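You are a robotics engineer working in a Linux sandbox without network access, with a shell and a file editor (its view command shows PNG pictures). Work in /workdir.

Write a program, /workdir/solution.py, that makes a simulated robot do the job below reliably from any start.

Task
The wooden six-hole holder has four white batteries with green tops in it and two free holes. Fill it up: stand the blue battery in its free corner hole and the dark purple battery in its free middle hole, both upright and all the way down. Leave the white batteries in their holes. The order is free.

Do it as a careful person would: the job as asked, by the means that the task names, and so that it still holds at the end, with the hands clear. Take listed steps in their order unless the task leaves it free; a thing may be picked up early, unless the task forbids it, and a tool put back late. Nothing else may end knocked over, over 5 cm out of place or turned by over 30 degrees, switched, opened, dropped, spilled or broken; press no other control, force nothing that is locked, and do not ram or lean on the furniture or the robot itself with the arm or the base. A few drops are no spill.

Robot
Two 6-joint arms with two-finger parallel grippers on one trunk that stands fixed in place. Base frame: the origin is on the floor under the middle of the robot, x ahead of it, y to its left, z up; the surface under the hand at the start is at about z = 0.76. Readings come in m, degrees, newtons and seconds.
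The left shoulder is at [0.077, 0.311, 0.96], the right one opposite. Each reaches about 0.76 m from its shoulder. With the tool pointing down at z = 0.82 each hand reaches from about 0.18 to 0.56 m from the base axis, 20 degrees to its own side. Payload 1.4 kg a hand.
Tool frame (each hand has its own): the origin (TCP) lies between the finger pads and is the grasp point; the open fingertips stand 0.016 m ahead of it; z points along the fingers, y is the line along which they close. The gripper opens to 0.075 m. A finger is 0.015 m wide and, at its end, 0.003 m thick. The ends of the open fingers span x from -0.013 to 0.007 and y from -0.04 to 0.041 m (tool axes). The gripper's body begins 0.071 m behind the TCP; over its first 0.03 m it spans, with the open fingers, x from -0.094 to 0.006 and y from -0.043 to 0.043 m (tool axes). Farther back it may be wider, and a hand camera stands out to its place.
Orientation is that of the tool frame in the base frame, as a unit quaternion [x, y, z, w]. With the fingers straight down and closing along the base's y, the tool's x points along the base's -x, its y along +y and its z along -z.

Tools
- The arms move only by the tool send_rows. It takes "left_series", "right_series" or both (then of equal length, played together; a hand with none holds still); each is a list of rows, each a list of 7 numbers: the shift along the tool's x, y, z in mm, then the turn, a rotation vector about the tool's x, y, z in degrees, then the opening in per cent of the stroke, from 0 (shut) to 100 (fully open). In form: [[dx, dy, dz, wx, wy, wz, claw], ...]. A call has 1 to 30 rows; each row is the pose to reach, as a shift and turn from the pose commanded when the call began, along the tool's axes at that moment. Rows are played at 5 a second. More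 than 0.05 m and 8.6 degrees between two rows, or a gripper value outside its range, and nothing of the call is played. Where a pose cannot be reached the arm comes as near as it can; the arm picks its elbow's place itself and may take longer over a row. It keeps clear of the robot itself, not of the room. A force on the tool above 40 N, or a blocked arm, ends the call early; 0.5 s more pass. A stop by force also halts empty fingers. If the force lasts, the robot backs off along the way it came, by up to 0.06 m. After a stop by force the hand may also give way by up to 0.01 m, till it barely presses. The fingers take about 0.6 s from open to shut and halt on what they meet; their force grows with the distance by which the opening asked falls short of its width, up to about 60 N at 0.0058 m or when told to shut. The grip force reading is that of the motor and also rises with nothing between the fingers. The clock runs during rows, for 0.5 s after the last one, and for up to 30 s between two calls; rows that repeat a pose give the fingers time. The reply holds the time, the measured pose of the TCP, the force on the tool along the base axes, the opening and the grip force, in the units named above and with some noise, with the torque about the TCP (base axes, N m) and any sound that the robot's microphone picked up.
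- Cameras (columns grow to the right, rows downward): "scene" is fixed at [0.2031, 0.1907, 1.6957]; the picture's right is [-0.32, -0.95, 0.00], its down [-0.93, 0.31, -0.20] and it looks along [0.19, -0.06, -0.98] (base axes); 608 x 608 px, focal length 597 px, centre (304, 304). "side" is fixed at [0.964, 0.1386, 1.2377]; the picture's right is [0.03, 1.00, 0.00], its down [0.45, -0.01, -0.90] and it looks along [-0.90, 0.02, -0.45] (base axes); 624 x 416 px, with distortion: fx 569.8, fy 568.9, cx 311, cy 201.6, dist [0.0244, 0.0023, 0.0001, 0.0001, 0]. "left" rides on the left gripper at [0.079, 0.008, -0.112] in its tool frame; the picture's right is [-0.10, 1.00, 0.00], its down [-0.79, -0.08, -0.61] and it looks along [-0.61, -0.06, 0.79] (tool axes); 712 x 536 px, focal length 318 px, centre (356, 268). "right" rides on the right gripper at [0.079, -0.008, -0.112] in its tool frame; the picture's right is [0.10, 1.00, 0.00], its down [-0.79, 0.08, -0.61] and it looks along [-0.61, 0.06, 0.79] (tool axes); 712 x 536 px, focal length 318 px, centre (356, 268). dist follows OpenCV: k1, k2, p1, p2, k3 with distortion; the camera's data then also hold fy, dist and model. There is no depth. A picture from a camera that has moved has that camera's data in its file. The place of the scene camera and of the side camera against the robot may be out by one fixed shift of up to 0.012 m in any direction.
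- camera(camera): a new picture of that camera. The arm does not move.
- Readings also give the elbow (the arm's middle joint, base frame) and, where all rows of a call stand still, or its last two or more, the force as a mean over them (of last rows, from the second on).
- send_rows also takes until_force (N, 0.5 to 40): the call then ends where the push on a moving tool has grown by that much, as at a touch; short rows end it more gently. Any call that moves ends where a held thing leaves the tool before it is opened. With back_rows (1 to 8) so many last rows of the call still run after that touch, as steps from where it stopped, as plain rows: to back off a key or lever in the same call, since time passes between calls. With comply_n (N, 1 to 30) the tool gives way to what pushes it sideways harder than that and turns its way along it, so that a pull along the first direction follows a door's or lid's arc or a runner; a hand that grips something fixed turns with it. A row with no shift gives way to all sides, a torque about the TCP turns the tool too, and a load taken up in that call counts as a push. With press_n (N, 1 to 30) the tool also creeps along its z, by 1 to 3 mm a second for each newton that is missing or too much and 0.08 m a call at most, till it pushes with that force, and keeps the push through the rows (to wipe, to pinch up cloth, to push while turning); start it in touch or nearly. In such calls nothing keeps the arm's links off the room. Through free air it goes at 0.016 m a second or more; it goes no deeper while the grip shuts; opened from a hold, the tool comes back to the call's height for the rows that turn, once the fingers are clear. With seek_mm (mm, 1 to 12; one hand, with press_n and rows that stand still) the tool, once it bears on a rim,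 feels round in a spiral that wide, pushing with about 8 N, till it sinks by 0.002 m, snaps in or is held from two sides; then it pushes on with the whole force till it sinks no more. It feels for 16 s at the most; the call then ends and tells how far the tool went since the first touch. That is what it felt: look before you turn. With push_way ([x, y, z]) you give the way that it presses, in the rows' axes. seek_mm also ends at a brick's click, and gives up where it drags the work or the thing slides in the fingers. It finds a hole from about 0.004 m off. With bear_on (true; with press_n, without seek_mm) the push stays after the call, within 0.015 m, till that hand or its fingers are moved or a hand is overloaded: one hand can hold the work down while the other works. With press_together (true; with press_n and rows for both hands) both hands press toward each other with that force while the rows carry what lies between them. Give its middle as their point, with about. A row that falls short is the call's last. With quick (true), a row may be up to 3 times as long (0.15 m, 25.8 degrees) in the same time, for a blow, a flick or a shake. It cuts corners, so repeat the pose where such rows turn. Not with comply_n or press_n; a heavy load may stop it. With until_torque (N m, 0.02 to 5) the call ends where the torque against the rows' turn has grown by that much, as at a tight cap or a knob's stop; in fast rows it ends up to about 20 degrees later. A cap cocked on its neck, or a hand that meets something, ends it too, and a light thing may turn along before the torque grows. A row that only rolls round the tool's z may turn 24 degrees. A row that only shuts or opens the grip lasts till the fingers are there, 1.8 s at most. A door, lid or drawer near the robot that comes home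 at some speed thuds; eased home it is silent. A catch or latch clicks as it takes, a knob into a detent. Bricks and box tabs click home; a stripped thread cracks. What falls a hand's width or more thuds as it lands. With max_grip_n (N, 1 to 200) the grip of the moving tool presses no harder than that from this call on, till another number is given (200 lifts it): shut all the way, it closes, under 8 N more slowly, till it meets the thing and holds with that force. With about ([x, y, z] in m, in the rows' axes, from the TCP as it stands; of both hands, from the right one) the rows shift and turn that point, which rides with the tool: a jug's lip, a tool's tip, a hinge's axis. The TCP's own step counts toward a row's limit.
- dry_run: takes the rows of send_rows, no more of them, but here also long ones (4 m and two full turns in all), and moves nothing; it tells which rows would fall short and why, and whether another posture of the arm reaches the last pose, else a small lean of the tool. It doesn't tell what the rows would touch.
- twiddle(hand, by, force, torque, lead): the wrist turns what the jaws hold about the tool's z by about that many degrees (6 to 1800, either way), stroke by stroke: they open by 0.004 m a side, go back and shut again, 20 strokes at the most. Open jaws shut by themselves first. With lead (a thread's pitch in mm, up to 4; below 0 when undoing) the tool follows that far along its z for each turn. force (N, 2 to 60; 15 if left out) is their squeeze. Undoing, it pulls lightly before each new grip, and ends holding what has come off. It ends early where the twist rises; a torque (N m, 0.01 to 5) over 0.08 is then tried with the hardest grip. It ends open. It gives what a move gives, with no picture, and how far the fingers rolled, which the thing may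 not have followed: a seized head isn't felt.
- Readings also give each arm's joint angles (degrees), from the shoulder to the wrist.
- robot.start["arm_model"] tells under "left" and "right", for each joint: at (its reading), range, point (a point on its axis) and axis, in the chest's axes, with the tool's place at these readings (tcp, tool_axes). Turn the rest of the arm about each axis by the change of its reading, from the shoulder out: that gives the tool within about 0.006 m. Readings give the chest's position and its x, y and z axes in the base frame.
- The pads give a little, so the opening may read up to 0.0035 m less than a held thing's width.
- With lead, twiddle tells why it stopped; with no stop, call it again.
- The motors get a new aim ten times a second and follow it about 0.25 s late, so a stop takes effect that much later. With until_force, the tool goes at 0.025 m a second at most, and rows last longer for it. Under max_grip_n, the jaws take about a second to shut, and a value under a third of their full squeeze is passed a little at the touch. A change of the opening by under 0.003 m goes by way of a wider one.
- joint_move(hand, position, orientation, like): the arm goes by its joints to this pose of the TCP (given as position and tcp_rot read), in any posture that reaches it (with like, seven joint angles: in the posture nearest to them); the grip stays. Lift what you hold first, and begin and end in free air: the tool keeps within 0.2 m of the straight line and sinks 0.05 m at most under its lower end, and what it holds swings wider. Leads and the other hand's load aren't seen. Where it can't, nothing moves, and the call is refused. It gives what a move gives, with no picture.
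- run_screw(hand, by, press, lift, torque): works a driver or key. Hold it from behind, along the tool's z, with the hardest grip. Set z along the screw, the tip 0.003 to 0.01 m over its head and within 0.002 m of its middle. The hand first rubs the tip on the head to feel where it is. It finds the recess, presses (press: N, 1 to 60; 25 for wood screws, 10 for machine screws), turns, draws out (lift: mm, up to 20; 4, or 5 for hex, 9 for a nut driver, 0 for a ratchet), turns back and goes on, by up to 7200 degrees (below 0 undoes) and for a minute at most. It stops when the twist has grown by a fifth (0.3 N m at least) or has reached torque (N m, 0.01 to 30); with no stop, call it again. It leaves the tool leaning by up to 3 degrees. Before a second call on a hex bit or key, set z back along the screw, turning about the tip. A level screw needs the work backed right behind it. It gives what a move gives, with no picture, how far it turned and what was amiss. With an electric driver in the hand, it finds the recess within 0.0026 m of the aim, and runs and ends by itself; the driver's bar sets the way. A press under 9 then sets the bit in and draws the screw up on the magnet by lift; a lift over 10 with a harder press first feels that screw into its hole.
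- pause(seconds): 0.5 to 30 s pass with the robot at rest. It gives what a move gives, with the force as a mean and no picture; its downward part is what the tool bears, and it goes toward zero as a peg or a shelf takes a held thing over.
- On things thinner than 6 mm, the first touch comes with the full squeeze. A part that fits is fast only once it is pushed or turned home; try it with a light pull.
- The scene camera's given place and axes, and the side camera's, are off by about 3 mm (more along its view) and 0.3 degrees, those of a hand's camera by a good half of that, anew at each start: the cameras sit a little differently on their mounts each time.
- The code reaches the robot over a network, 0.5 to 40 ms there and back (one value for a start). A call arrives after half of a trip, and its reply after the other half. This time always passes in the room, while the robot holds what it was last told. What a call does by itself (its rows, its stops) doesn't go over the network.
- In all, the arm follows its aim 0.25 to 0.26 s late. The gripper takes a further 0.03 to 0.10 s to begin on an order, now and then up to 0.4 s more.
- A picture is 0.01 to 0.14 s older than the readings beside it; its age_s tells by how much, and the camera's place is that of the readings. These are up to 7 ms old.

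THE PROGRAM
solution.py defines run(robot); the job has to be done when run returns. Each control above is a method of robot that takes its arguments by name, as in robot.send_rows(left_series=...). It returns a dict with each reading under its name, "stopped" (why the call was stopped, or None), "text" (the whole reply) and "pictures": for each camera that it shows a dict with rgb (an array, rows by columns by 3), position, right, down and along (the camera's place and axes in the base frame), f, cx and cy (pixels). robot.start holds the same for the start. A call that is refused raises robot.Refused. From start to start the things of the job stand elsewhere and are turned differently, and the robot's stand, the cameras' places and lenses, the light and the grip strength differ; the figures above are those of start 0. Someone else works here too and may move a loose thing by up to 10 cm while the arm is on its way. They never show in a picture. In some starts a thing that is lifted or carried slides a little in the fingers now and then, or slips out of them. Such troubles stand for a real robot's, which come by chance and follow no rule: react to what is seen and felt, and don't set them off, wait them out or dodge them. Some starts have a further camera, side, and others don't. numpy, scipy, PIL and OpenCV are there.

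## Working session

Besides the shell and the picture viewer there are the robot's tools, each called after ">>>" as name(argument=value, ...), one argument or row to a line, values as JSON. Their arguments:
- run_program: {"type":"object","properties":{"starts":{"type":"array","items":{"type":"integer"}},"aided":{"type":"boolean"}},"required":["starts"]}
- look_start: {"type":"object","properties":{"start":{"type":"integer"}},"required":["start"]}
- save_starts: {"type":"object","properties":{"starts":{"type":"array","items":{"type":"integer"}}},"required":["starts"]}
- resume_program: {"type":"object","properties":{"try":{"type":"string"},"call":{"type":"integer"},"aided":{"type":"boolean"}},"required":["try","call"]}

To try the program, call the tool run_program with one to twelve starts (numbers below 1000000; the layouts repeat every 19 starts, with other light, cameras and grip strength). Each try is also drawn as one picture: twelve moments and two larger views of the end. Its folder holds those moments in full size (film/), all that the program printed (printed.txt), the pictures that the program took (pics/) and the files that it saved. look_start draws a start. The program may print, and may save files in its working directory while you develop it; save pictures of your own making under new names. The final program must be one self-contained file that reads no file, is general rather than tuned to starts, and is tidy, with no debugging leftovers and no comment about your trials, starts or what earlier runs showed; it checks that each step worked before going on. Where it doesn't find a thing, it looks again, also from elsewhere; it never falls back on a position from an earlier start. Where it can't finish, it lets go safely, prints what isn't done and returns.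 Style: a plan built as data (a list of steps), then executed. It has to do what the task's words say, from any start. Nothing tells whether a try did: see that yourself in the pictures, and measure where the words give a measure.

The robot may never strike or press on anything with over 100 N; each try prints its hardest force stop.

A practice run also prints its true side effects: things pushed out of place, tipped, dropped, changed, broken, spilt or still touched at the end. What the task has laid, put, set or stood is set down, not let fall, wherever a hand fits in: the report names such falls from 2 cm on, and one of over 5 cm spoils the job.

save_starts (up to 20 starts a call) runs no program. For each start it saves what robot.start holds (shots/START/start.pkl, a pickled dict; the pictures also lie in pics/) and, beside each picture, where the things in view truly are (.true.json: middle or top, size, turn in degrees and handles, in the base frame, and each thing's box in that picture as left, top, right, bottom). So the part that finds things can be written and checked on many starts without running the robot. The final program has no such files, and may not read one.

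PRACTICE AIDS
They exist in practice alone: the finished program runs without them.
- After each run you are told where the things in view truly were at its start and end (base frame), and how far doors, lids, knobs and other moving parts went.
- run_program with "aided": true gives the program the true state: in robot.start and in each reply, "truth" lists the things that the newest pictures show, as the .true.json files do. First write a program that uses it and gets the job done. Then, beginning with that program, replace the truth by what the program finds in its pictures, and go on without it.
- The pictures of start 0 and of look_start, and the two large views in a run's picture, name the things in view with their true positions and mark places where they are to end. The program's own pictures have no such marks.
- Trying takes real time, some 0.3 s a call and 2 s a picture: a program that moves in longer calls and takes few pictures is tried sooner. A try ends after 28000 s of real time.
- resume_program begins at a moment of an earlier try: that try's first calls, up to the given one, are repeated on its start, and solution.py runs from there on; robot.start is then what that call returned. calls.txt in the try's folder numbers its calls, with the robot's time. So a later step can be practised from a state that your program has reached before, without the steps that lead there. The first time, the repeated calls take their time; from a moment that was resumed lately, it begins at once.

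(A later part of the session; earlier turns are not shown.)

```bash
cd /workdir && cat src/c_battery.py src/d_arm.py
```

```text
# ---------------------------------------------------------------- the batteries

# Parts of an outline: sleeve against background, sleeve against band, band against background.
SIDE, SEAM, BAND = range(3)


def outline(battery, eye):
    """A battery's outline as an eye sees it: points, tangents, outward ways and parts."""
    height = (eye - battery.foot) @ battery.axis
    toward = eye - along(battery, height)
    limit = np.arccos(min(RADIUS / max(norm(toward), 1e-6), 0.95))
    front = unit(toward)
    across = np.cross(battery.axis, front)
    low, high = SLEEVE[battery.colour]
    pieces = []

    def line(angle, start, end, count, part):
        out = np.cos(angle) * front + np.sin(angle) * across
        pieces.append((along(battery, np.linspace(start, end, count)) + RADIUS * out, battery.axis, out, part))

    def arc(distance, sign, far, part):
        angles = np.linspace(-0.8, 0.8, 14)[:, None] * limit + np.pi * far
        out = np.cos(angles) * front + np.sin(angles) * across
        pieces.append((along(battery, distance) + RADIUS * out, np.cross(battery.axis, out),
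                       sign * battery.axis, part))

    for angle in (-limit, limit):
        line(angle, low + MM, high - 2.5 * MM, 24, SIDE)
        line(angle, high + 2 * MM, LENGTH - MM, 5, BAND)
    arc(0, -1, height < 0, BAND if low else SIDE)
    if low:
        arc(low, -1, False, SEAM)
    arc(high, 1, False, SEAM)
    arc(LENGTH, 1, height > LENGTH, BAND)
    columns = [np.vstack([np.broadcast_to(piece[k], piece[0].shape) for piece in pieces]) for k in range(3)]
    return (*columns, np.concatenate([np.full(len(piece[0]), piece[3]) for piece in pieces]))


def seen_outline(view, battery, scenery):
    """The points of the outline that a view shows, with their pixels, normals and parts."""
    points, tangents, ways, parts = outline(battery, view.pose.p)
    uv = view.project(points)
    normals = unit(view.project(points + 1e-4 * tangents) - uv)[:, ::-1] * (1, -1)
    normals *= np.sign(((view.project(points + 1e-4 * ways) - uv) * normals).sum(1))[:, None]
    seen = view.shows(uv) & ~scenery.hides(points, view.pose.p)
    return points[seen], uv[seen], normals[seen], parts[seen]


def surface_colour(view, battery, start, end, colour, scenery):
    """How much a stretch of a battery has of a colour, and the share of it that is seen."""
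    toward = view.pose.p - battery.foot
    front = unit(toward - (toward @ battery.axis) * battery.axis)
    ring = [np.cos(a) * front + np.sin(a) * np.cross(battery.axis, front) for a in np.linspace(-0.9, 0.9, 7)]
    points = (along(battery, np.linspace(start, end, 12))[:, None] + RADIUS * np.array(ring)).reshape(-1, 3)
    uv = view.project(points)
    seen = view.shows(uv) & ~scenery.hides(points, view.pose.p)
    return (sample(view.maps[colour], uv) * seen).sum() / max(seen.sum(), 8), seen.mean()


def likeness(view, battery, scenery):
    """How well a view shows this battery in this pose, from 0 to about 1."""
    low, high = SLEEVE[battery.colour]
    _, uv, normals, _ = seen_outline(view, battery, scenery)
    inside, share = surface_colour(view, battery, low + 2 * MM, high - 2 * MM, battery.colour, scenery)
    if len(uv) < 12 or share < 0.12:
        return 0.0
    band, band_share = surface_colour(view, battery, high + 2 * MM, LENGTH - MM, "pale", scenery)
    gap = 1.5 + 1.5 * MM / view.pixel_size(battery.foot)
    around = sample(view.maps[battery.colour], uv + gap * normals).mean()
    return (inside - 2 * around) * (0.5 + 0.5 * (band if band_share > 0.2 else 0.5))


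def edge_offsets(view, colour, uv, normals, parts, reach):
    """How far along each normal the battery's outline lies, and whether that edge is clear."""
    steps = np.arange(-reach, reach + 0.1, 0.5)

    def mean_at(image, shifts):
        return np.mean([profiles(image, uv, normals, steps + shift) for shift in shifts], 0)

    coloured = view.maps[colour]
    if reach > 5:
        fall = mean_at(coloured, (-3, -2, -1)) - mean_at(coloured, (1, 2, 3, 5))
        offset, height = peaks(fall * (1 - 0.3 * (steps / reach) ** 2), steps)
        return offset, (height > 0.25) & (parts != BAND)

    inward = -np.arange(2.0, 7.0)
    pixels, is_sleeve = profiles(view.linear, uv, normals, inward), profiles(coloured, uv, normals, inward) > 0.5
    if is_sleeve.sum() < 5:
        return np.zeros(len(uv)), np.zeros(len(uv), bool)
    nearby = profiles(view.linear, uv, normals, np.arange(-3.0, 4.0))
    lightest = nearby[np.arange(len(uv)), nearby[..., 2].argmax(1)]
    inner = np.where((parts == BAND)[:, None], nearby[:, 1:3].mean(1), np.percentile(pixels[is_sleeve], 40, axis=0))
    outer = profiles(view.linear, uv, normals, reach + np.array([0.5, 1.5])).mean(1)
    outer = np.where((parts == SEAM)[:, None], lightest, outer)

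    # Weigh the colour channels so that shading, shadows and white lettering count little.
    spread = np.eye(3) * (0.035 * (inner + outer).mean(1) + 0.002)[:, None, None] ** 2
    for change in (0.3 * inner * (parts != SEAM)[:, None], 0.1 * outer * (parts != SEAM)[:, None],
                   np.outer(parts == SIDE, LETTERING[colour] * view.white)):
        spread = spread + change[:, :, None] * change[:, None]
    weights = np.linalg.solve(spread, (inner - outer)[..., None])[..., 0]
    contrast = (weights * (inner - outer)).sum(1) + 1e-9
    fall = ((mean_at(view.linear, (-1,)) - mean_at(view.linear, (1,))) * weights[:, None]).sum(2)
    offset, height = peaks(fall / contrast[:, None], steps)
    is_band = sample(view.maps["pale"], uv + (offset[:, None] - 1.5) * normals) > 0.5
    return offset, (height > 0.25) & (contrast > 3) & np.where(parts == BAND, is_band, is_sleeve.any(1))


def fit_battery(views, battery, beliefs, scenery, reach=12):
    """Fit a battery's pose to its outline in the views; gives it and the share of edges that match.

    beliefs(battery) gives what else is known of the pose, as errors in standard deviations.
    """
    prior = np.diag(np.array([0.01] * 3 + [0.2] * 2 + [0.2]) ** -2.0)
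    for pixels in (reach, max(0.6 * reach, 6), 6, 4, 3, 2.5, 2, 2):
        centre = middle(battery)
        basis = np.zeros((5, 6))
        basis[:3, :3] = np.eye(3)
        basis[3:, 3:] = np.linalg.svd(battery.axis[None])[2][1:]

        def moved(step, points):
            change = step @ basis
            return (points - centre) @ turn(change[3:]).T + centre + change[:3]

        def changed(step):
            foot, top = moved(step, along(battery, np.array([0.0, 1.0])))
            return Battery(battery.colour, foot, top - foot)

        rows, offsets, valids = [], [], []
        for view in views:
            points, uv, normals, parts = seen_outline(view, battery, scenery)
            if len(uv) == 0:
                continue
            offset, valid = edge_offsets(view, battery.colour, uv, normals, parts, pixels)
            slopes = [((view.project(moved(d, points)) - uv) * normals).sum(1) / 1e-5 for d in 1e-5 * np.eye(5)]
            rows.append(np.column_stack(slopes + [np.ones(len(uv))]))
            offsets.append(offset)
            valids.append(valid)
        if sum(valid.sum() for valid in valids) < 10:
            return battery, 0.0
        jacobian, offset, valid = np.vstack(rows), np.concatenate(offsets), np.concatenate(valids)
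        doubt = beliefs(battery)
        slopes = np.column_stack([(beliefs(changed(d)) - doubt) / 1e-5 for d in 1e-5 * np.eye(5)] + [0 * doubt])
        information = prior + slopes.T @ slopes
        pull = np.linalg.solve(information, -slopes.T @ doubt)
        step, _ = robust_step(jacobian, offset, valid / (0.45 * pixels) ** 2, pixels, information, pull)
        battery = changed(step[:5])
    return battery, (valid & (abs(offset - jacobian @ step) < 1)).mean()


def on_table(standing, slack):
    """The belief that a battery stands or lies on the table, within slack in height."""
    def beliefs(battery):
        if standing:
            return np.r_[battery.foot[2] - TABLE, 0.1 * battery.axis[:2]] / slack
        return np.array([middle(battery)[2] - TABLE - RADIUS, 0.06 * battery.axis[2]]) / slack
    return beliefs


def near(guess, slack, angle):
    """The belief that a battery is about where a guess has it."""
    return lambda battery: np.r_[(middle(battery) - middle(guess)) / slack, (battery.axis - guess.axis) / angle]


def spots(view, colour):
    """The pixels in the middle of each patch of a colour that could be a battery."""
    mask = (view.maps[colour] > 0.5).astype(np.uint8) * view.free
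    mask = cv2.morphologyEx(mask, cv2.MORPH_CLOSE, np.ones((3, 3)))
    mask = cv2.morphologyEx(mask, cv2.MORPH_OPEN, np.ones((4, 4)))
    mask = cv2.morphologyEx(mask, cv2.MORPH_CLOSE, np.ones((7, 7)))
    _, _, stats, centres = cv2.connectedComponentsWithStats(mask)
    found = []
    for area, uv in zip(stats[1:, cv2.CC_STAT_AREA], centres[1:]):
        spot = view.on_level(uv, TABLE + 2 * RADIUS)
        size = np.sqrt(area) * view.pixel_size(spot)
        if norm(spot - view.pose.p) < 0.6 and 6 * MM < size < 45 * MM:
            found.append((abs(size - 22 * MM), uv))
    return [uv for _, uv in sorted(found, key=lambda f: f[0])[:8]]


def find_battery(view, colour, scenery, slack):
    """Poses on the table in which a view may show the battery, with their likeness; best first."""
    found = []
    for uv in spots(view, colour):
        guesses = []
        for axis in [UP] + [heading(a) for a in np.arange(24) * 15 * DEG]:
            half = np.mean(SLEEVE[colour])
            centre = view.on_level(uv, TABLE + max(half * axis[2], RADIUS))
            guesses.append(Battery(colour, centre - half * axis, axis))
        lying = sorted(guesses[1:], key=lambda guess: -likeness(view, guess, scenery))
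        for guess in guesses[:1] + lying[:2]:
            if likeness(view, guess, scenery) > 0.03:
                battery, share = fit_battery([view], guess, on_table(guess is guesses[0], slack), scenery)
                found.append((likeness(view, battery, scenery) * np.sqrt(share), battery))
    return sorted(found, key=lambda f: -f[0])


class Scenery:
    """The holder and the batteries in it."""

    def __init__(self, holder, whites):
        self.holder = holder
        self.filled = dict.fromkeys(whites, "white")
        free = [k for k in range(len(HOLES)) if k not in whites]
        self.holes = {"corner" if HOLES[k, 1] else "middle": k for k in free}

    def batteries(self):
        return [seated(self.holder, hole, colour) for hole, colour in self.filled.items()]

    def mouth(self, name):
        return to_world(self.holder, HOLES[self.holes[name]])

    def hides(self, points, eye):
        return behind_batteries(points, eye, self.batteries()) | behind_box(points, eye, self.holder)


# ---------------------------------------------------------------- the arms

BALL = unit(np.array([d for d in itertools.product((-1, 0, 1), repeat=3) if any(d)], float))
CAMERA = (0.086, 0, -0.121) + BALL * (0.018, 0.026, 0.018)
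WRIST = (-0.044, 0, -0.165) + BALL * 0.065


def finger_slice(z, opening, sign, spacing=1.0):
    """Points on the inner and the outer face of a finger at one level."""
    low, high, thickness = (np.interp(-z, -FINGER[:, 0], FINGER[:, k]) for k in (1, 2, 3))
    return [(x, sign * (opening / 2 + y), z)
            for x in np.linspace(low, high, 2 + int((high - low) / spacing)) for y in (0, thickness)]


@functools.lru_cache(maxsize=None)
def gripper_points(opening):
    """Points on the fingers, the body, the wrist and the camera, in the tool frame."""
    points = []
    for z, sign in itertools.product(np.array([16, 12, 8, 4, 0, -5, -10, -17, -25, -33, -42, -52, -71]) * MM, (-1, 1)):
        points += finger_slice(z, opening, sign, 5 * MM - 0.1 * z)
    points += itertools.product(np.linspace(-0.094, 0.006, 5), (-0.045, 0, 0.045), (-0.071, -0.1))
    return np.vstack([points, CAMERA, WRIST])


def cover_gripper(view, tool, opening, margin):
    """Mark the pixels of a view that a gripper covers, with a margin in pixels."""
    solids = [finger_slice(upper, opening, sign) + finger_slice(lower, opening, sign)
              for upper, lower in zip(FINGER[:-1, 0], FINGER[1:, 0]) for sign in (-1, 1)]
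    solids += [list(itertools.product((-0.094, 0.006), (-0.045, 0.045), (-0.06, -0.13))), CAMERA, WRIST]
    for solid in solids:
        points = to_world(tool, np.array(solid))
        if to_local(view.pose, points)[:, 2].min() > 0.02:
            hull = cv2.convexHull(np.rint(view.project(points)).astype(np.int32))
            cv2.fillConvexPoly(view.free, hull, 0)
            cv2.polylines(view.free, [hull], True, 0, 2 * margin)


def mount_error(picture, mount, opening):
    """How far a hand camera sits off its given place, told by the fingertips; None if unclear."""
    view = View(picture, mount)
    rows, values = [], []
    for sign in (-1, 1):
        tip = (FINGERTIP + (0, opening / 2, 0)) * (1, sign, 1)
        grid = view.project(tip) + np.dstack(np.meshgrid(np.arange(-16, 16, 0.25), np.arange(-14, 22, 0.25)))
        red = sample(view.linear[..., 0], grid)
        dark, lit = np.percentile(red, 4), np.percentile(red[:40], 20)
        _, labels = cv2.connectedComponents((red < (dark + lit) / 2).astype(np.uint8))
        finger = grid[(labels == labels[-1, red[-1].argmin()]) & (labels > 0)]
        if lit < 3 * dark or len(finger) == 0:
            return None
        end = finger[finger[:, 1] < finger[:, 1].min() + 5]
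        if np.ptp(end[:, 0]) > 11 or end[:, 1].min() < grid[4, 0, 1]:
            return None
        ray = view.ray(end.mean(0))
        rows.append(np.eye(3) - np.outer(ray, ray))
        values.append(rows[-1] @ (tip - mount.p))
    error, rest = np.linalg.lstsq(np.vstack(rows), np.concatenate(values), rcond=None)[:2]
    return error if norm(error) < 9 * MM and rest[0] < MM ** 2 else None


def given_pose(picture):
    axes = np.column_stack([picture["right"], picture["down"], picture["along"]])
    return Pose(np.array(picture["position"], float), Rotation.from_matrix(axes).as_matrix())


class Chain:
    """The kinematics of one arm."""

    def __init__(self, start, hand):
        model = {key: np.array(value, float) for key, value in start["arm_model"][hand].items()}
        chest = Pose(np.array(start["chest position"]), np.array(start["chest axes"]).T)
        self.used = norm(model["axis"]) > 0.5
        self.zero = model["at"][self.used] * DEG
        self.low, self.high = model["range"][self.used].T * DEG
        self.points = to_world(chest, model["point"][self.used])
        self.axes = unit(model["axis"][self.used] @ chest.R.T)
        self.tool = Pose(to_world(chest, model["tcp"]),
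                         Rotation.from_matrix(chest.R @ model["tool_axes"].T).as_matrix())

    def forward(self, angles):
        """The tool's pose, its Jacobian and the joints' places."""
        shift, R = np.zeros(3), np.eye(3)
        points, axes = np.zeros((2, len(angles), 3))
        for k, angle in enumerate(angles - self.zero):
            points[k], axes[k] = R @ self.points[k] + shift, R @ self.axes[k]
            R = R @ turn(angle * self.axes[k])
            shift = points[k] - R @ self.points[k]
        tool = Pose(R @ self.tool.p + shift, R @ self.tool.R)
        return tool, np.vstack([np.cross(axes, tool.p - points).T, axes.T]), points

    def inverse(self, pose):
        """Joint angles that reach a pose, or None."""
        angles = self.zero.copy()
        outward = [bearing(p - self.points[0]) for p in (pose.p, self.tool.p)]
        angles[0] += (outward[0] - outward[1]) * self.axes[0, 2]
        across = self.forward(angles)[0].R[:, 1]
        angles[-1] += (bearing(pose.R[:, 1]) - bearing(across)) * self.axes[-1, 2]
        angles[-1] = (angles[-1] + np.pi) % (2 * np.pi) - np.pi
        for _ in range(20):
            angles = np.clip(angles, self.low, self.high)
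            tool, jacobian, _ = self.forward(angles)
            error = motion(tool, pose)
            if norm(error) < 2e-4:
                return angles
            step = np.linalg.solve(jacobian.T @ jacobian + 1e-5 * np.eye(6), jacobian.T @ error)
            angles = angles + step * min(1, 0.5 / abs(step).max())
        return None

    def strain(self, angles):
        """A cost that grows near the joints' limits and with a stretched elbow."""
        if angles is None:
            return np.inf
        room = np.minimum(angles - self.low, self.high - angles)
        if room.min() < 2.5 * DEG or room[2] < 18 * DEG:
            return np.inf
        return 2 * (ramp(room, 15 * DEG, 0) ** 2).sum() + 4 * ramp(room[2], 80 * DEG, 0) ** 2 + 0.1 * angles[-1] ** 2


Sighting = namedtuple("Sighting", "angles read basis camera covariance")


class Arm:
    """One arm. Its poses are true ones: the readings, corrected by its sightings of the holder."""

    JOINT_ERRORS = np.array([1.5, 2.2, 3.0, 4.0, 2.2, 1.5]) * DEG
    FRAME_ERRORS = np.array([15 * MM, 15 * MM, 4 * MM, 0, 0, 2 * DEG])
    POSTURE_ERRORS = np.repeat([5 * MM, 0.9 * DEG], 3)
    PLAY = np.repeat([0.8 * MM, 0.2 * DEG], 3)
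    TRAIL = np.array([0.18, 0.7, 0.28, 0.18, 0.18, 0.22]) * DEG  # how far friction holds each joint back

    def __init__(self, robot, hand):
        self.robot, self.hand = robot, hand
        self.side = 1 if hand == "left" else -1
        self.chain = Chain(robot.start, hand)
        self.sightings, self.gains = [], None
        self.mount_errors = []
        self.opening = STROKE
        self.held = None
        self.note(robot.start)
        self.command = self.read
        picture = robot.start["pictures"].get(hand) or robot.camera(camera=hand)["pictures"][hand]
        camera = given_pose(picture)
        self.mount = self.given_mount = Pose(to_local(self.read, camera.p), self.read.R.T @ camera.R)
        self.calibrate(picture)
        self.blank_view = View(picture, self.mount)
        cover_gripper(self.blank_view, Pose(np.zeros(3), np.eye(3)), STROKE, 12)

    def note(self, reply):
        self.read = Pose(np.array(reply[self.hand + "_position"]),
                         Rotation.from_quat(reply[self.hand + "_tcp_rot"]).as_matrix())
        self.angles = np.array(reply[self.hand + "_joint angles"])[self.chain.used] * DEG
        self.width = reply[self.hand + "_width"]
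        self.force = np.array(reply[self.hand + "_contact_force"])

    def calibrate(self, picture):
        error = mount_error(picture, self.given_mount, self.width) if self.width > 0.9 * STROKE else None
        if error is not None:
            self.mount_errors.append(error)
            self.mount = Pose(self.given_mount.p + np.median(self.mount_errors, 0), self.given_mount.R)

    def error_basis(self, angles):
        """How the unknown offsets of the joints and of the holder's frame move the tool."""
        tool, jacobian, _ = self.chain.forward(angles)
        return np.hstack([jacobian * self.JOINT_ERRORS, lever(tool.p - WORKPLACE) * self.FRAME_ERRORS])

    def covariance_with(self, angles, basis, moment):
        """Covariance of the reading error at some posture and moment with that at each sighting."""
        apart = norm(np.array([s.angles for s in self.sightings]) - angles)[:, None, None] / 0.35
        age = abs(np.arange(len(self.sightings)) - moment)[:, None, None]
        return np.hstack(basis @ np.array([s.basis.T for s in self.sightings])
                         + (1 + apart) * np.exp(-apart) * np.diag(self.POSTURE_ERRORS ** 2)
                         + np.exp(-age / 3) * np.diag(self.PLAY ** 2))

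    def learn(self, camera, covariance):
        """Take in a measured camera pose; the reading error is a Gaussian process over postures."""
        self.sightings.append(Sighting(self.angles, self.read, self.error_basis(self.angles), camera, covariance))
        del self.sightings[:-80]
        matrix = np.vstack([self.covariance_with(s.angles, s.basis, k) for k, s in enumerate(self.sightings)])
        errors = []
        for k, sighting in enumerate(self.sightings):
            tool = self.tool_for(sighting.camera)
            errors.append(motion(sighting.read, tool))
            carry = lever(tool.p - sighting.camera.p)
            matrix[6 * k:6 * k + 6, 6 * k:6 * k + 6] += carry @ sighting.covariance @ carry.T
        self.gains = np.linalg.solve(matrix, np.concatenate(errors))

    def error_at(self, angles):
        if not self.sightings:
            return np.zeros(6)
        return self.covariance_with(angles, self.error_basis(angles), len(self.sightings) - 1) @ self.gains

    def doubt(self):
        """How far off this hand may believe things to be, in its present posture."""
        apart = min((norm(s.angles - self.angles) for s in self.sightings), default=None)
        return 0.07 if apart is None else min(0.008 + 0.06 * apart, 0.04)

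    @property
    def pose(self):
        return displaced(self.read, self.error_at(self.angles))

    def camera_for(self, tool):
        return Pose(to_world(tool, self.mount.p), tool.R @ self.mount.R)

    def tool_for(self, camera):
        R = camera.R @ self.mount.R.T
        return Pose(camera.p - R @ self.mount.p, R)

    def aim_for(self, pose):
        """The reading at which the tool truly has a pose, and the joint angles (None if out of reach)."""
        angles = self.angles
        for _ in range(2):
            aim = displaced(pose, -self.error_at(angles))
            angles = self.chain.inverse(aim)
            if angles is None:
                break
        return aim, angles

    def strain(self, pose):
        return self.chain.strain(self.aim_for(pose)[1])

    def bulk(self, pose):
        """Points on the gripper and around the arm's links for a tool pose."""
        angles = self.aim_for(pose)[1]
        joints = self.chain.forward(self.angles if angles is None else angles)[2]
        links = np.linspace(joints[1:4], joints[2:5], 7).reshape(-1, 1, 3)
        links = links + 0.04 * np.vstack([np.eye(3), -np.eye(3)])
        return np.vstack([to_world(pose, gripper_points(0.7 * STROKE)), links.reshape(-1, 3)])

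    def battery(self):
        """Where the held battery is."""
        pose = self.pose
        return Battery(self.held.colour, to_world(pose, self.held.foot), pose.R @ self.held.axis)

    def hold(self, battery):
        pose = self.pose
        self.held = Battery(battery.colour, to_local(pose, battery.foot), battery.axis @ pose.R)

    def joint_motion(self, change, angles):
        return np.linalg.lstsq(self.chain.forward(angles)[1], change, rcond=1e-3)[0]

    def trail(self):
        """How far each joint lies behind its command."""
        return self.joint_motion(motion(self.read, self.command), self.angles)

    def play(self, commands, **options):
        """Send these poses, one to a row."""
        for first in range(0, len(commands), 30):
            batch = commands[first:first + 30]
            rows = [[*map(float, to_local(self.command, pose.p) / MM),
                     *map(float, turn_vector(self.command.R.T @ pose.R) / DEG), 100 * self.opening / STROKE]
                    for pose in batch]
            reply = self.robot.send_rows(**{self.hand + "_series": rows}, **options)
            self.note(reply)
            self.command = self.read if reply["stopped"] else batch[-1]
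            if self.held is not None and self.width < RADIUS:
                colour, self.held = self.held.colour, None
                raise Setback(f"the {colour} battery is not in the fingers")
            if reply["stopped"]:
                raise Setback(f"the {self.hand} arm has stopped ({reply['stopped']})")

    def set_opening(self, opening):
        self.opening = opening
        self.play([self.command] * 2)

    def push(self, poses, pace, **options):
        """Aim straight through poses, by at most pace to a row, leading each joint by what it trails."""
        before, angles, commands = self.read, self.angles, []
        lead = np.clip(self.trail(), -0.7 * self.TRAIL, 0.7 * self.TRAIL)
        for pose in poses:
            aim, reached = self.aim_for(pose)
            if norm(motion(before, aim)) > 2 * MM or (pose is poses[-1] and not commands):
                angles = angles if reached is None else reached
                way = np.clip(self.joint_motion(motion(before, aim), angles) / (0.15 * DEG), -1, 1)
                lead = way * self.TRAIL + (1 - abs(way)) * lead
                offset = self.chain.forward(angles)[1] @ lead
                commands += [displaced(row, offset) for row in between(before, aim, pace)]
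                before = aim
        self.play(commands, **options)

    def follow(self, poses, pace=30 * MM, **options):
        """Go through free air; there, what friction cannot explain of a miss is allowed for from now on."""
        self.push(poses, pace, **options)
        trail = np.mean([np.clip(self.trail(), -k * self.TRAIL, k * self.TRAIL) for k in (1, 2)], 0)
        self.command = displaced(self.read, self.chain.forward(self.angles)[1] @ trail)

    def sparing(self, pose, point, limit):
        """The pose pitched about a point so that the sticky shoulder can rest, if a small pitch will do."""
        hinge = self.chain.forward(self.angles)[1][3:, 1]
        pitch = np.r_[np.cross(hinge, pose.p - point), hinge]
        needed, rate = (self.joint_motion(change, self.angles)[1] for change in (motion(self.pose, pose), pitch))
        return displaced(pose, -needed / rate * pitch) if abs(needed) < limit * abs(rate) else pose

    def settle(self, pose, point, tolerance, tries=3):
        """Work off a small miss at a point that the tool has with it in that pose."""
        for _ in range(tries):
            if norm((point - to_world(self.pose, to_local(pose, point))) * (1, 1, 0.5)) < tolerance:
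                break
            self.follow([self.sparing(pose, point, 1.5 * DEG)], 8 * MM)

    def route(self, goal, floor):
        """Poses up, across and down to a goal; floor(points) tells how low they may hang on the way."""
        start, angles = self.pose, self.aim_for(goal)[1]
        if angles is None:
            raise Setback(f"the {self.hand} hand cannot reach its goal")
        points = gripper_points(STROKE)
        if self.held is not None:
            points = np.vstack([gripper_points(2 * RADIUS), along(self.held, np.array([0, LENGTH]))])
        count = 2 + int(max(norm(goal.p - start.p) / 0.025, norm(angles - self.angles) / (12 * DEG)))
        poses = []
        for t in np.linspace(0, 1, count)[:-1]:
            midway = self.angles + t * (angles - self.angles)
            R = turn(self.error_at(midway)[3:]) @ self.chain.forward(midway)[0].R
            poses.append(Pose(start.p + t * (goal.p - start.p), R if t else start.R))
        poses.append(goal)
        clouds = [to_world(pose, points) for pose in poses]
        lifts = maximum_filter1d([max(0.0, (floor(cloud) - cloud[:, 2]).max()) for cloud in clouds], 5)
        return [raised(pose, lift) for pose, lift in zip(poses, lifts)] + [goal]

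    def looking_at(self, target, azimuth, elevation, distance, twist=0.0):
        """The tool's pose for a clear view of a target; azimuth and twist count as for the left hand."""
        sight = -np.cos(elevation) * heading(self.side * azimuth) - np.sin(elevation) * UP
        R = tool_axes(self.side * (azimuth + twist), 0)
        sideways = np.clip(sight @ R[:, 1] / np.sin(elevation), -0.4, 0.4)
        R = turn_onto(R @ unit(np.array([-0.27, sideways, 1])), sight) @ R
        return Pose(target - distance * sight - R @ self.mount.p, R)
```

```bash
cd /workdir && cat src/e_cell.py src/f_job.py
```

```text
# ---------------------------------------------------------------- looking

# From where the left hand looks the table over, till all is found; the right one mirrors it.
# Each has the offset from the workplace of what it looks at, azimuth, elevation and distance.
VIEWPOINTS = [((0.0, 0.06), 135, 46, 0.38), ((0.03, 0.10), 160, 66, 0.33), ((0.08, 0.05), 100, 50, 0.36),
              ((-0.06, 0.18), 170, 72, 0.34), ((0.12, 0.26), 180, 55, 0.38)]
HEADROOM = 0.12  # a hand that travels empty keeps this far over the table


def overhead(points):
    return TABLE + HEADROOM


class Cell:
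    """The two arms, and what they have seen of the table."""

    def __init__(self, robot):
        self.robot = robot
        self.arms = [Arm(robot, "left"), Arm(robot, "right")]
        self.scenery = None
        self.loose = {}
        self.overviews = []

    def other(self, arm):
        return self.arms[arm is self.arms[0]]

    def holding(self):
        return next((arm for arm in self.arms if arm.held is not None), None)

    def ground(self, points, spread, without=None):
        """The height of the known things under each point, each widened by spread."""
        flat = abs(to_local(self.scenery.holder, points)[:, :2])
        height = np.full(len(points), TABLE)
        height[(flat - PLATE).max(1) < spread] += HEIGHT - DEPTH
        height[(flat - BOX).max(1) < spread] = TABLE + HEIGHT
        for battery in self.scenery.batteries() + [b for b in self.loose.values() if b.colour != without]:
            spine = along(battery, np.linspace(0, LENGTH, 8))
            over = norm(level(points - spine[:, None])).min(0) < RADIUS + spread
            height[over] = np.maximum(height[over], spine[:, 2].max() + max(RADIUS * np.sin(tilt(battery)), 2 * MM))
        return height

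    def seen_as(self, surface, points):
        """How clearly any overview shows this kind of surface on the table under each point."""
        pixels = [(view, view.project(under(points))) for view in self.overviews if view.locked]
        return np.max([sample(view.maps[surface], uv) * view.shows(uv) for view, uv in pixels], 0)

    def look(self, arm):
        """A new view from a hand, locked on the holder if it shows that."""
        picture = self.robot.camera(camera=arm.hand)["pictures"][arm.hand]
        arm.calibrate(picture)
        view = View(picture, arm.camera_for(arm.pose))
        for each in self.arms:
            cover_gripper(view, each.pose, each.width, 2)
        found = self.scenery and self.lock(view, arm.doubt())
        if not found and view.pose.p[2] > TABLE + HEADROOM:
            found = self.search_holder(arm, view)
        if found:
            _, view.pose, covariance = found
            view.locked = True
            arm.learn(view.pose, covariance)
        return view

    def lock(self, view, doubt):
        batteries = self.scenery.batteries() + list(self.loose.values())
        batteries += [arm.battery() for arm in self.arms if arm.held is not None]
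        holder = self.scenery.holder
        return lock_on(view, [(holder, batteries)], min(70, 4 + int(doubt / view.pixel_size(holder.p))))

    def search_holder(self, arm, view):
        """Lock on the holder wherever it is in the view; if that is a new place, go by that from now on."""
        found = find_holder(view)
        if found is None:
            return None
        holder, whites = found
        if self.scenery is None:
            self.scenery = Scenery(holder, whites)
        shift = self.scenery.holder.p - holder.p
        if norm(shift) > arm.doubt() + 5 * MM or self.scenery.holder.R[:, 0] @ holder.R[:, 0] < np.cos(8 * DEG):
            self.scenery.holder = holder
            for each in self.arms:
                each.sightings.clear()
            raise Setback("the holder is not where it was")
        view.pose = Pose(view.pose.p + shift, view.pose.R)
        return self.lock(view, 15 * MM)

    def survey(self):
        """Find the holder and the batteries that are in no hand, from as many viewpoints as it takes."""
        self.overviews, self.loose = [], {}
        holding = self.holding()
        wanted = [colour for colour in JOB if not holding or holding.held.colour != colour]
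        for viewpoint in VIEWPOINTS:
            self.withdraw(viewpoint)
            self.overviews += [self.look(arm) for arm in self.arms]
            if any(view.locked for view in self.overviews) and all([self.locate(c, self.overviews) for c in wanted]):
                return
        if not any(view.locked for view in self.overviews):
            raise Setback("the holder is not to be seen")

    def withdraw(self, viewpoint):
        """Take the empty hands up to a viewpoint, the lower one first."""
        offset, azimuth, elevation, distance = viewpoint
        for arm in sorted(self.arms, key=lambda each: each.pose.p[2]):
            if arm.held is None:
                target = WORKPLACE + (offset[0], arm.side * offset[1], 0)
                pose = arm.looking_at(target, azimuth * DEG, elevation * DEG, distance)
                if self.holding():
                    busy = cKDTree(self.holding().bulk(self.holding().pose))
                    while busy.query(to_world(pose, gripper_points(STROKE)))[0].min() < 0.05:
                        pose = Pose(pose.p + (0, 0.02 * arm.side, 0), pose.R)
                arm.follow(arm.route(pose, overhead))
                if arm.opening < STROKE:
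                    arm.set_opening(STROKE)

    def locate(self, colour, views):
        """Note where the views show a battery, loose or in a hole; tells whether they do."""
        scenery = self.scenery
        scenery.filled = {hole: kind for hole, kind in scenery.filled.items() if kind != colour}
        locked = [view for view in views if view.locked]

        def support(battery, others):
            return sum(max(likeness(view, battery, scenery), 0) for view in others)

        for hole in set(scenery.holes.values()) - set(scenery.filled):
            if support(seated(scenery.holder, hole, colour), locked) > 0.35:
                scenery.filled[hole] = colour
                return True
        found = [(score + support(battery, [other for other in locked if other is not view]), battery)
                 for view in views
                 for score, battery in find_battery(view, colour, scenery, (0.5 if view.locked else 4) * MM)]
        score, battery = max(found, key=lambda f: f[0], default=(0, None))
        if score < 0.25:
            return False
        self.loose[colour] = self.refit(locked, battery, on_table(stands(battery), MM)) or battery
        return True

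    def refit(self, views, battery, beliefs, reach=12):
        """The battery's pose fitted anew, or None if the views do not show it about there."""
        battery, _ = fit_battery(views, battery, beliefs, self.scenery, reach)
        return battery if any(likeness(view, battery, self.scenery) > 0.2 for view in views) else None

    def sight_loose(self, arm, colour):
        """Measure a loose battery anew, and the hand against it."""
        own, other = self.look(arm), self.look(self.other(arm))
        before = self.loose[colour]
        locked = [view for view in (own, other) if view.locked]
        battery = self.refit(locked, before, on_table(stands(before), MM))
        if not own.locked:
            known = battery or before
            seen = next((b for score, b in find_battery(own, colour, self.scenery, 5 * MM)
                         if score > 0.15 and b.axis @ known.axis > np.cos(15 * DEG)
                         and norm(middle(b) - middle(known)) < arm.doubt()), None)
            battery = seen and known
            if seen:
                carry = lever(own.pose.p - middle(seen)) * np.repeat([MM, 10 * DEG], 3)
                arm.learn(Pose(own.pose.p + middle(known) - middle(seen), own.pose.R), carry @ carry.T)
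        if battery is None:
            raise Setback(f"the {colour} battery is not where it was")
        self.loose[colour] = battery
        return battery

    def sight_held(self, arm):
        """Measure where the held battery is, with both cameras."""
        own, other = self.look(arm), self.look(self.other(arm))
        tool, guess = arm.pose, arm.battery()

        def in_fingers(battery):
            across = to_local(tool, along(battery, np.array([0, LENGTH])))[:, 1]
            return np.r_[across / MM, near(guess, 4 * MM, 6 * DEG)(battery)]

        battery = self.refit([own], guess, in_fingers, 18)
        if battery is None:
            raise Setback(f"the {guess.colour} battery has shifted in the fingers")
        if own.locked and other.locked:
            battery = self.refit([own, other], battery, near(battery, 3 * MM, 6 * DEG), 8) or battery
        arm.hold(battery)
        if other.locked and not own.locked:
            battery = self.refit([other], battery, near(battery, 8 * MM, 4 * DEG), 20) or battery
        return battery

    def post_watcher(self, worker, route, battery):
        """Send the other hand to where it is out of the way and sees the holder and the battery's place."""
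        arm, scenery = self.other(worker), self.scenery
        at_work = raised(route[-1], -HOVER / 2)
        busy = cKDTree(np.vstack([worker.bulk(pose) for pose in route[::2] + [route[-1], at_work]]))
        spot = middle(battery)
        workers_sight = unit(spot - worker.camera_for(at_work).p)

        def cost(pose):
            hand = to_world(pose, gripper_points(STROKE))
            if hand[:, 2].min() < TABLE + HEADROOM or busy.query(hand)[0].min() < 0.035:
                return np.inf
            view = copy.copy(arm.blank_view)
            view.pose, view.free = arm.camera_for(pose), view.free.copy()
            cover_gripper(view, at_work, 2 * RADIUS, 4)
            holder_seen = len(seen_edges(view, view.pose, scenery.holder, scenery.batteries())[0])
            battery_seen = len(seen_outline(view, battery, scenery)[0])
            return (1.5 * view.pixel_size(spot) / MM + 3 * ramp(holder_seen, 190, 80) + 3 * ramp(battery_seen, 90, 20)
                    + 1.5 * (unit(spot - view.pose.p) @ workers_sight) ** 2 + norm(pose.p - present.p))

        present = arm.pose
        poses = [arm.looking_at((spot + scenery.holder.p) / 2, *place) for place in itertools.product(
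            np.arange(60, 200, 20) * DEG, (38 * DEG, 50 * DEG), (0.25, 0.29, 0.34, 0.42), np.array([-40, 0, 40, 80]) * DEG)]
        options = sorted(((cost(pose), pose) for pose in poses), key=lambda option: option[0])
        best_cost, best = np.inf, None
        for view_cost, pose in options:
            if view_cost < best_cost:
                total = view_cost + 0.3 * arm.strain(pose)
                if total < best_cost and busy.query(arm.bulk(pose))[0].min() > 0.03:
                    best_cost, best = total, pose
        if best is None:
            raise Setback(f"the {arm.hand} hand has nowhere to watch from")
        arm.opening = STROKE
        arm.follow(arm.route(best, overhead))

    def approach(self, arm, goal, battery):
        """Bring a hand to a pose by a battery's place, with the other hand watching."""
        def over_things(points):
            return self.ground(points, 15 * MM) + 20 * MM

        route = arm.route(goal, overhead if arm.held is None else over_things)
        self.post_watcher(arm, route, battery)
        arm.follow(route)


# ---------------------------------------------------------------- choosing poses

YAWS = np.arange(0, 360, 15) * DEG


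def cheapest(options):
    return min(options, key=lambda option: option[0])


def crowding(cell, pose, opening, colour):
    """A cost that grows as the gripper comes near to anything but the battery it is after."""
    local = gripper_points(opening)
    points, margin = to_world(pose, local), 0.05 * norm(local) - MM
    for spread, cost in ((6 * MM, 0.0), (4 * MM, 0.3), (2.5 * MM, 0.8), (MM, 2.0)):
        if (points[:, 2] - margin > cell.ground(points, spread + margin, colour)).all():
            low = (points[:, 2] < TABLE + 0.09) & (norm(local) > 0.06)
            return cost + min(0.03 * (low * (1 - cell.seen_as("flat", points))).sum(), 1.5)
    return np.inf


def best_pose(cell, arm, poses, opening, colour):
    """The cost and the pose that suits an arm best."""
    def cost(pose):
        crowded = crowding(cell, pose, opening, colour)
        return crowded if crowded == np.inf else crowded + arm.strain(pose) + arm.strain(raised(pose, HOVER))
    return cheapest((cost(pose), pose) for pose in poses)


def placings(tool, battery, spot):
    """Tool poses that stand a battery, held as it is, on a spot."""
    upright = carried(tool, battery, Battery(battery.colour, spot, UP))
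    return [Pose(spot + turn(yaw * UP) @ (upright.p - spot), turn(yaw * UP) @ upright.R) for yaw in YAWS]


def bare_spots(cell, battery):
    """Spots of bare table with room around them, on the battery's way to the holder; best first."""
    steps = np.arange(-0.15, 0.151, 0.015)
    here, mouth = under(middle(battery)), under(cell.scenery.mouth(JOB[battery.colour]))
    spots = (here + mouth) / 2 + np.array(list(itertools.product(steps, steps, [0])))
    disk = np.array([radius * heading(yaw) for radius in (6 * MM, 12 * MM, 19 * MM) for yaw in YAWS[::2]])
    costs = (10 * (1 - cell.seen_as("wood", spots[:, None] + disk)).mean(1)
             + 10 * (cell.ground(spots, 0.04, battery.colour) > TABLE)
             + 4 * norm(spots - here) + 5 * norm(spots - mouth))
    chosen = []
    for spot in spots[np.argsort(costs)]:
        if len(chosen) < 4 and all(norm(spot - other) > 0.035 for other in chosen):
            chosen.append(spot)
    return chosen


def holds(battery):
    """Ways to hold a battery: for each its cost and the tool poses that give it."""
    if stands(battery):
        return [(-2 * lean, [Pose(along(battery, LENGTH), tool_axes(yaw, lean)) for yaw in YAWS])
                for lean in (0, -15 * DEG, -30 * DEG)]
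    ways = []
    for cost, yaw, lean, distance in ((0, np.pi, 31 * DEG, 41 * MM), (2, 0, -47 * DEG, 43 * MM)):
        R = tool_axes(bearing(battery.axis) + yaw, lean)
        tips = (np.array(finger_slice(FINGER[0, 0], 0, 1)) @ R[2]).min()
        ways.append((cost, [Pose(along(battery, distance) + (MM - RADIUS - tips) * UP, R)]))
    return ways


def pose_in_hole(cell, arm, tool, battery):
    """The cost and the tool's pose with the battery, held as it is, down in its hole."""
    bottom = cell.scenery.mouth(JOB[battery.colour]) - DEPTH * UP
    return best_pose(cell, arm, placings(tool, battery, bottom), AJAR, battery.colour)


def pose_on_table(cell, arm, tool, battery):
    """The cost, the tool's pose and the spot for standing the battery, held as it is, on the table."""
    options = []
    for rank, spot in enumerate(bare_spots(cell, battery)):
        cost, pose = best_pose(cell, arm, placings(tool, battery, spot), STROKE / 2, battery.colour)
        options.append((cost + 0.3 * rank, pose, spot))
        if cost < 1:
            break
    return cheapest(options)


def choose_grip(cell, battery):
    """The arm, pose and opening to take a battery with, so that it can be set down afterwards."""
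    options = []
    for arm, (cost, poses) in itertools.product(cell.arms, holds(battery)):
        grips = [(*best_pose(cell, arm, poses, opening, battery.colour), opening) for opening in (STROKE / 2, AJAR)]
        grip_cost, grip, opening = grips[int(grips[1][0] + 0.5 < grips[0][0])]
        if grip_cost < np.inf:
            cost += (pose_in_hole if stands(battery) else pose_on_table)(cell, arm, grip, battery)[0]
        options.append((cost + grip_cost, arm, grip, opening))
    cost, arm, grip, opening = cheapest(options)
    if cost == np.inf:
        raise Setback(f"no hand can take the {battery.colour} battery")
    return arm, grip, opening


# ---------------------------------------------------------------- the steps

# The way into a hole, as places of the battery's foot: mm beyond the hole as seen from the arm, mm above
# its mouth, and degrees by which the battery leans toward the arm. The low edge of the leaning battery
# dips in and is drawn against the rim, which centres it; then it is straightened on its way down.
POISED = [(3, 14, 20), (3, 7, 20), (2.5, 4, 20)]
HOOKING = [(2, -1.5, 20), (-7, -2.5, 20)]
STRAIGHTENING = [(-3.5, -6, 14), (-2.5, -9, 7), (-0.5, -11, 0)]


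def pick_up(cell, colour):
    planned = cell.loose[colour]
    arm, grip, opening = choose_grip(cell, planned)
    cell.approach(arm, raised(grip, HOVER), planned)
    for height in (HOVER / 2, 4 * MM, 0):
        goal = raised(carried(grip, planned, cell.sight_loose(arm, colour)), height)
        arm.opening = opening
        above = raised(goal, arm.pose.p[2] - goal.p[2])
        arm.settle(above, above.p, 2.5 * MM)
        arm.follow([goal], 8 * MM, until_force=GUARD)
    arm.settle(goal, goal.p, 1.2 * MM, 2)
    arm.hold(cell.loose.pop(colour))
    arm.set_opening(0)


def let_go(arm, opening):
    """Ease off the push on the battery, open the fingers and take them up clear of it."""
    pose = arm.pose
    arm.play([arm.read])
    arm.held = None
    arm.set_opening(opening)
    arm.follow([raised(pose, HOVER)], 6 * MM)


def stand_on_table(cell, colour):
    arm = cell.holding()
    cost, pose, spot = pose_on_table(cell, arm, arm.pose, arm.battery())
    if cost == np.inf:
        raise Setback(f"there is no way to stand the {colour} battery up")
    goal = Battery(colour, spot, UP)
    cell.approach(arm, raised(pose, HOVER / 2), goal)
    for height in (14 * MM, 5 * MM):
        battery = cell.sight_held(arm)
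        arm.follow([raised(carried(arm.pose, battery, goal), height)], 5 * MM, until_force=GUARD)
    battery = cell.sight_held(arm)
    for depth in (2 * MM, 4 * MM, 6 * MM):
        goal = Battery(colour, under(battery.foot), UP)
        arm.push([raised(carried(arm.pose, battery, goal), -depth)], 2 * MM, until_force=GUARD)
        battery = cell.sight_held(arm)
        if battery.foot[2] < TABLE + 1.5 * MM and tilt(battery) < 5 * DEG:
            cell.loose[colour] = Battery(colour, under(battery.foot), UP)
            let_go(arm, STROKE / 2)
            return
    raise Setback(f"the {colour} battery has not come to stand")


def insert(cell, colour):
    arm, scenery = cell.holding(), cell.scenery
    mouth = scenery.mouth(JOB[colour])
    cost, pose = pose_in_hole(cell, arm, arm.pose, arm.battery())
    if cost == np.inf:
        raise Setback(f"the {colour} battery cannot be put in as it is held")
    cell.approach(arm, raised(pose, DEPTH + 22 * MM), Battery(colour, mouth + 22 * MM * UP, UP))
    outward = unit(level(mouth - arm.chain.points[0]))

    def place(beyond, above, lean):
        foot = mouth + (beyond * outward + above * UP) * MM
        axis = np.cos(lean * DEG) * UP - np.sin(lean * DEG) * outward
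        return carried(arm.pose, arm.battery(), Battery(colour, foot, axis)), foot

    def depth():
        if not cell.look(arm).locked:
            raise Setback("the holder is out of sight")
        return mouth[2] - arm.battery().foot[2]

    for _ in range(4):
        cell.sight_held(arm)
        arm.follow([place(*step)[0] for step in POISED[:-1]], 8 * MM)
        depth()
        arm.settle(*place(*POISED[-1]), MM)
        arm.push([arm.sparing(*place(*step), 8 * DEG) for step in HOOKING], 2 * MM)
        if depth() > -1.5 * MM:
            arm.push([place(*step)[0] for step in STRAIGHTENING], 2 * MM)
        if depth() > 3.5 * MM:
            arm.push([place(0, -DEPTH / MM - 3, 0)[0]], 4 * MM)
            if depth() > DEPTH / 2:
                let_go(arm, AJAR)
                scenery.filled[scenery.holes[JOB[colour]]] = colour
                return
        arm.follow([raised(arm.pose, mouth[2] + 20 * MM - arm.battery().foot[2])], 5 * MM)
    raise Setback(f"the {colour} battery has not gone into its hole")


def make_plan(cell):
    """The steps that are still to do, as (action, colour); a standing battery comes first."""
    plan, arm = [], cell.holding()
    if arm:
        colour = arm.held.colour
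        if -arm.held.axis[2] < np.cos(40 * DEG) or pose_in_hole(cell, arm, arm.pose, arm.battery())[0] == np.inf:
            plan += [(stand_on_table, colour), (pick_up, colour)]
        plan += [(insert, colour)]
    for colour, battery in sorted(cell.loose.items(), key=lambda item: tilt(item[1])):
        if not stands(battery):
            plan += [(pick_up, colour), (stand_on_table, colour)]
        plan += [(pick_up, colour), (insert, colour)]
    return plan


def run(robot):
    cell = Cell(robot)
    for _ in range(6):
        try:
            cell.survey()
            plan = make_plan(cell)
            if not plan:
                break
            for action, colour in plan:
                action(cell, colour)
        except Setback as setback:
            print(f"Setback: {setback}.")
```

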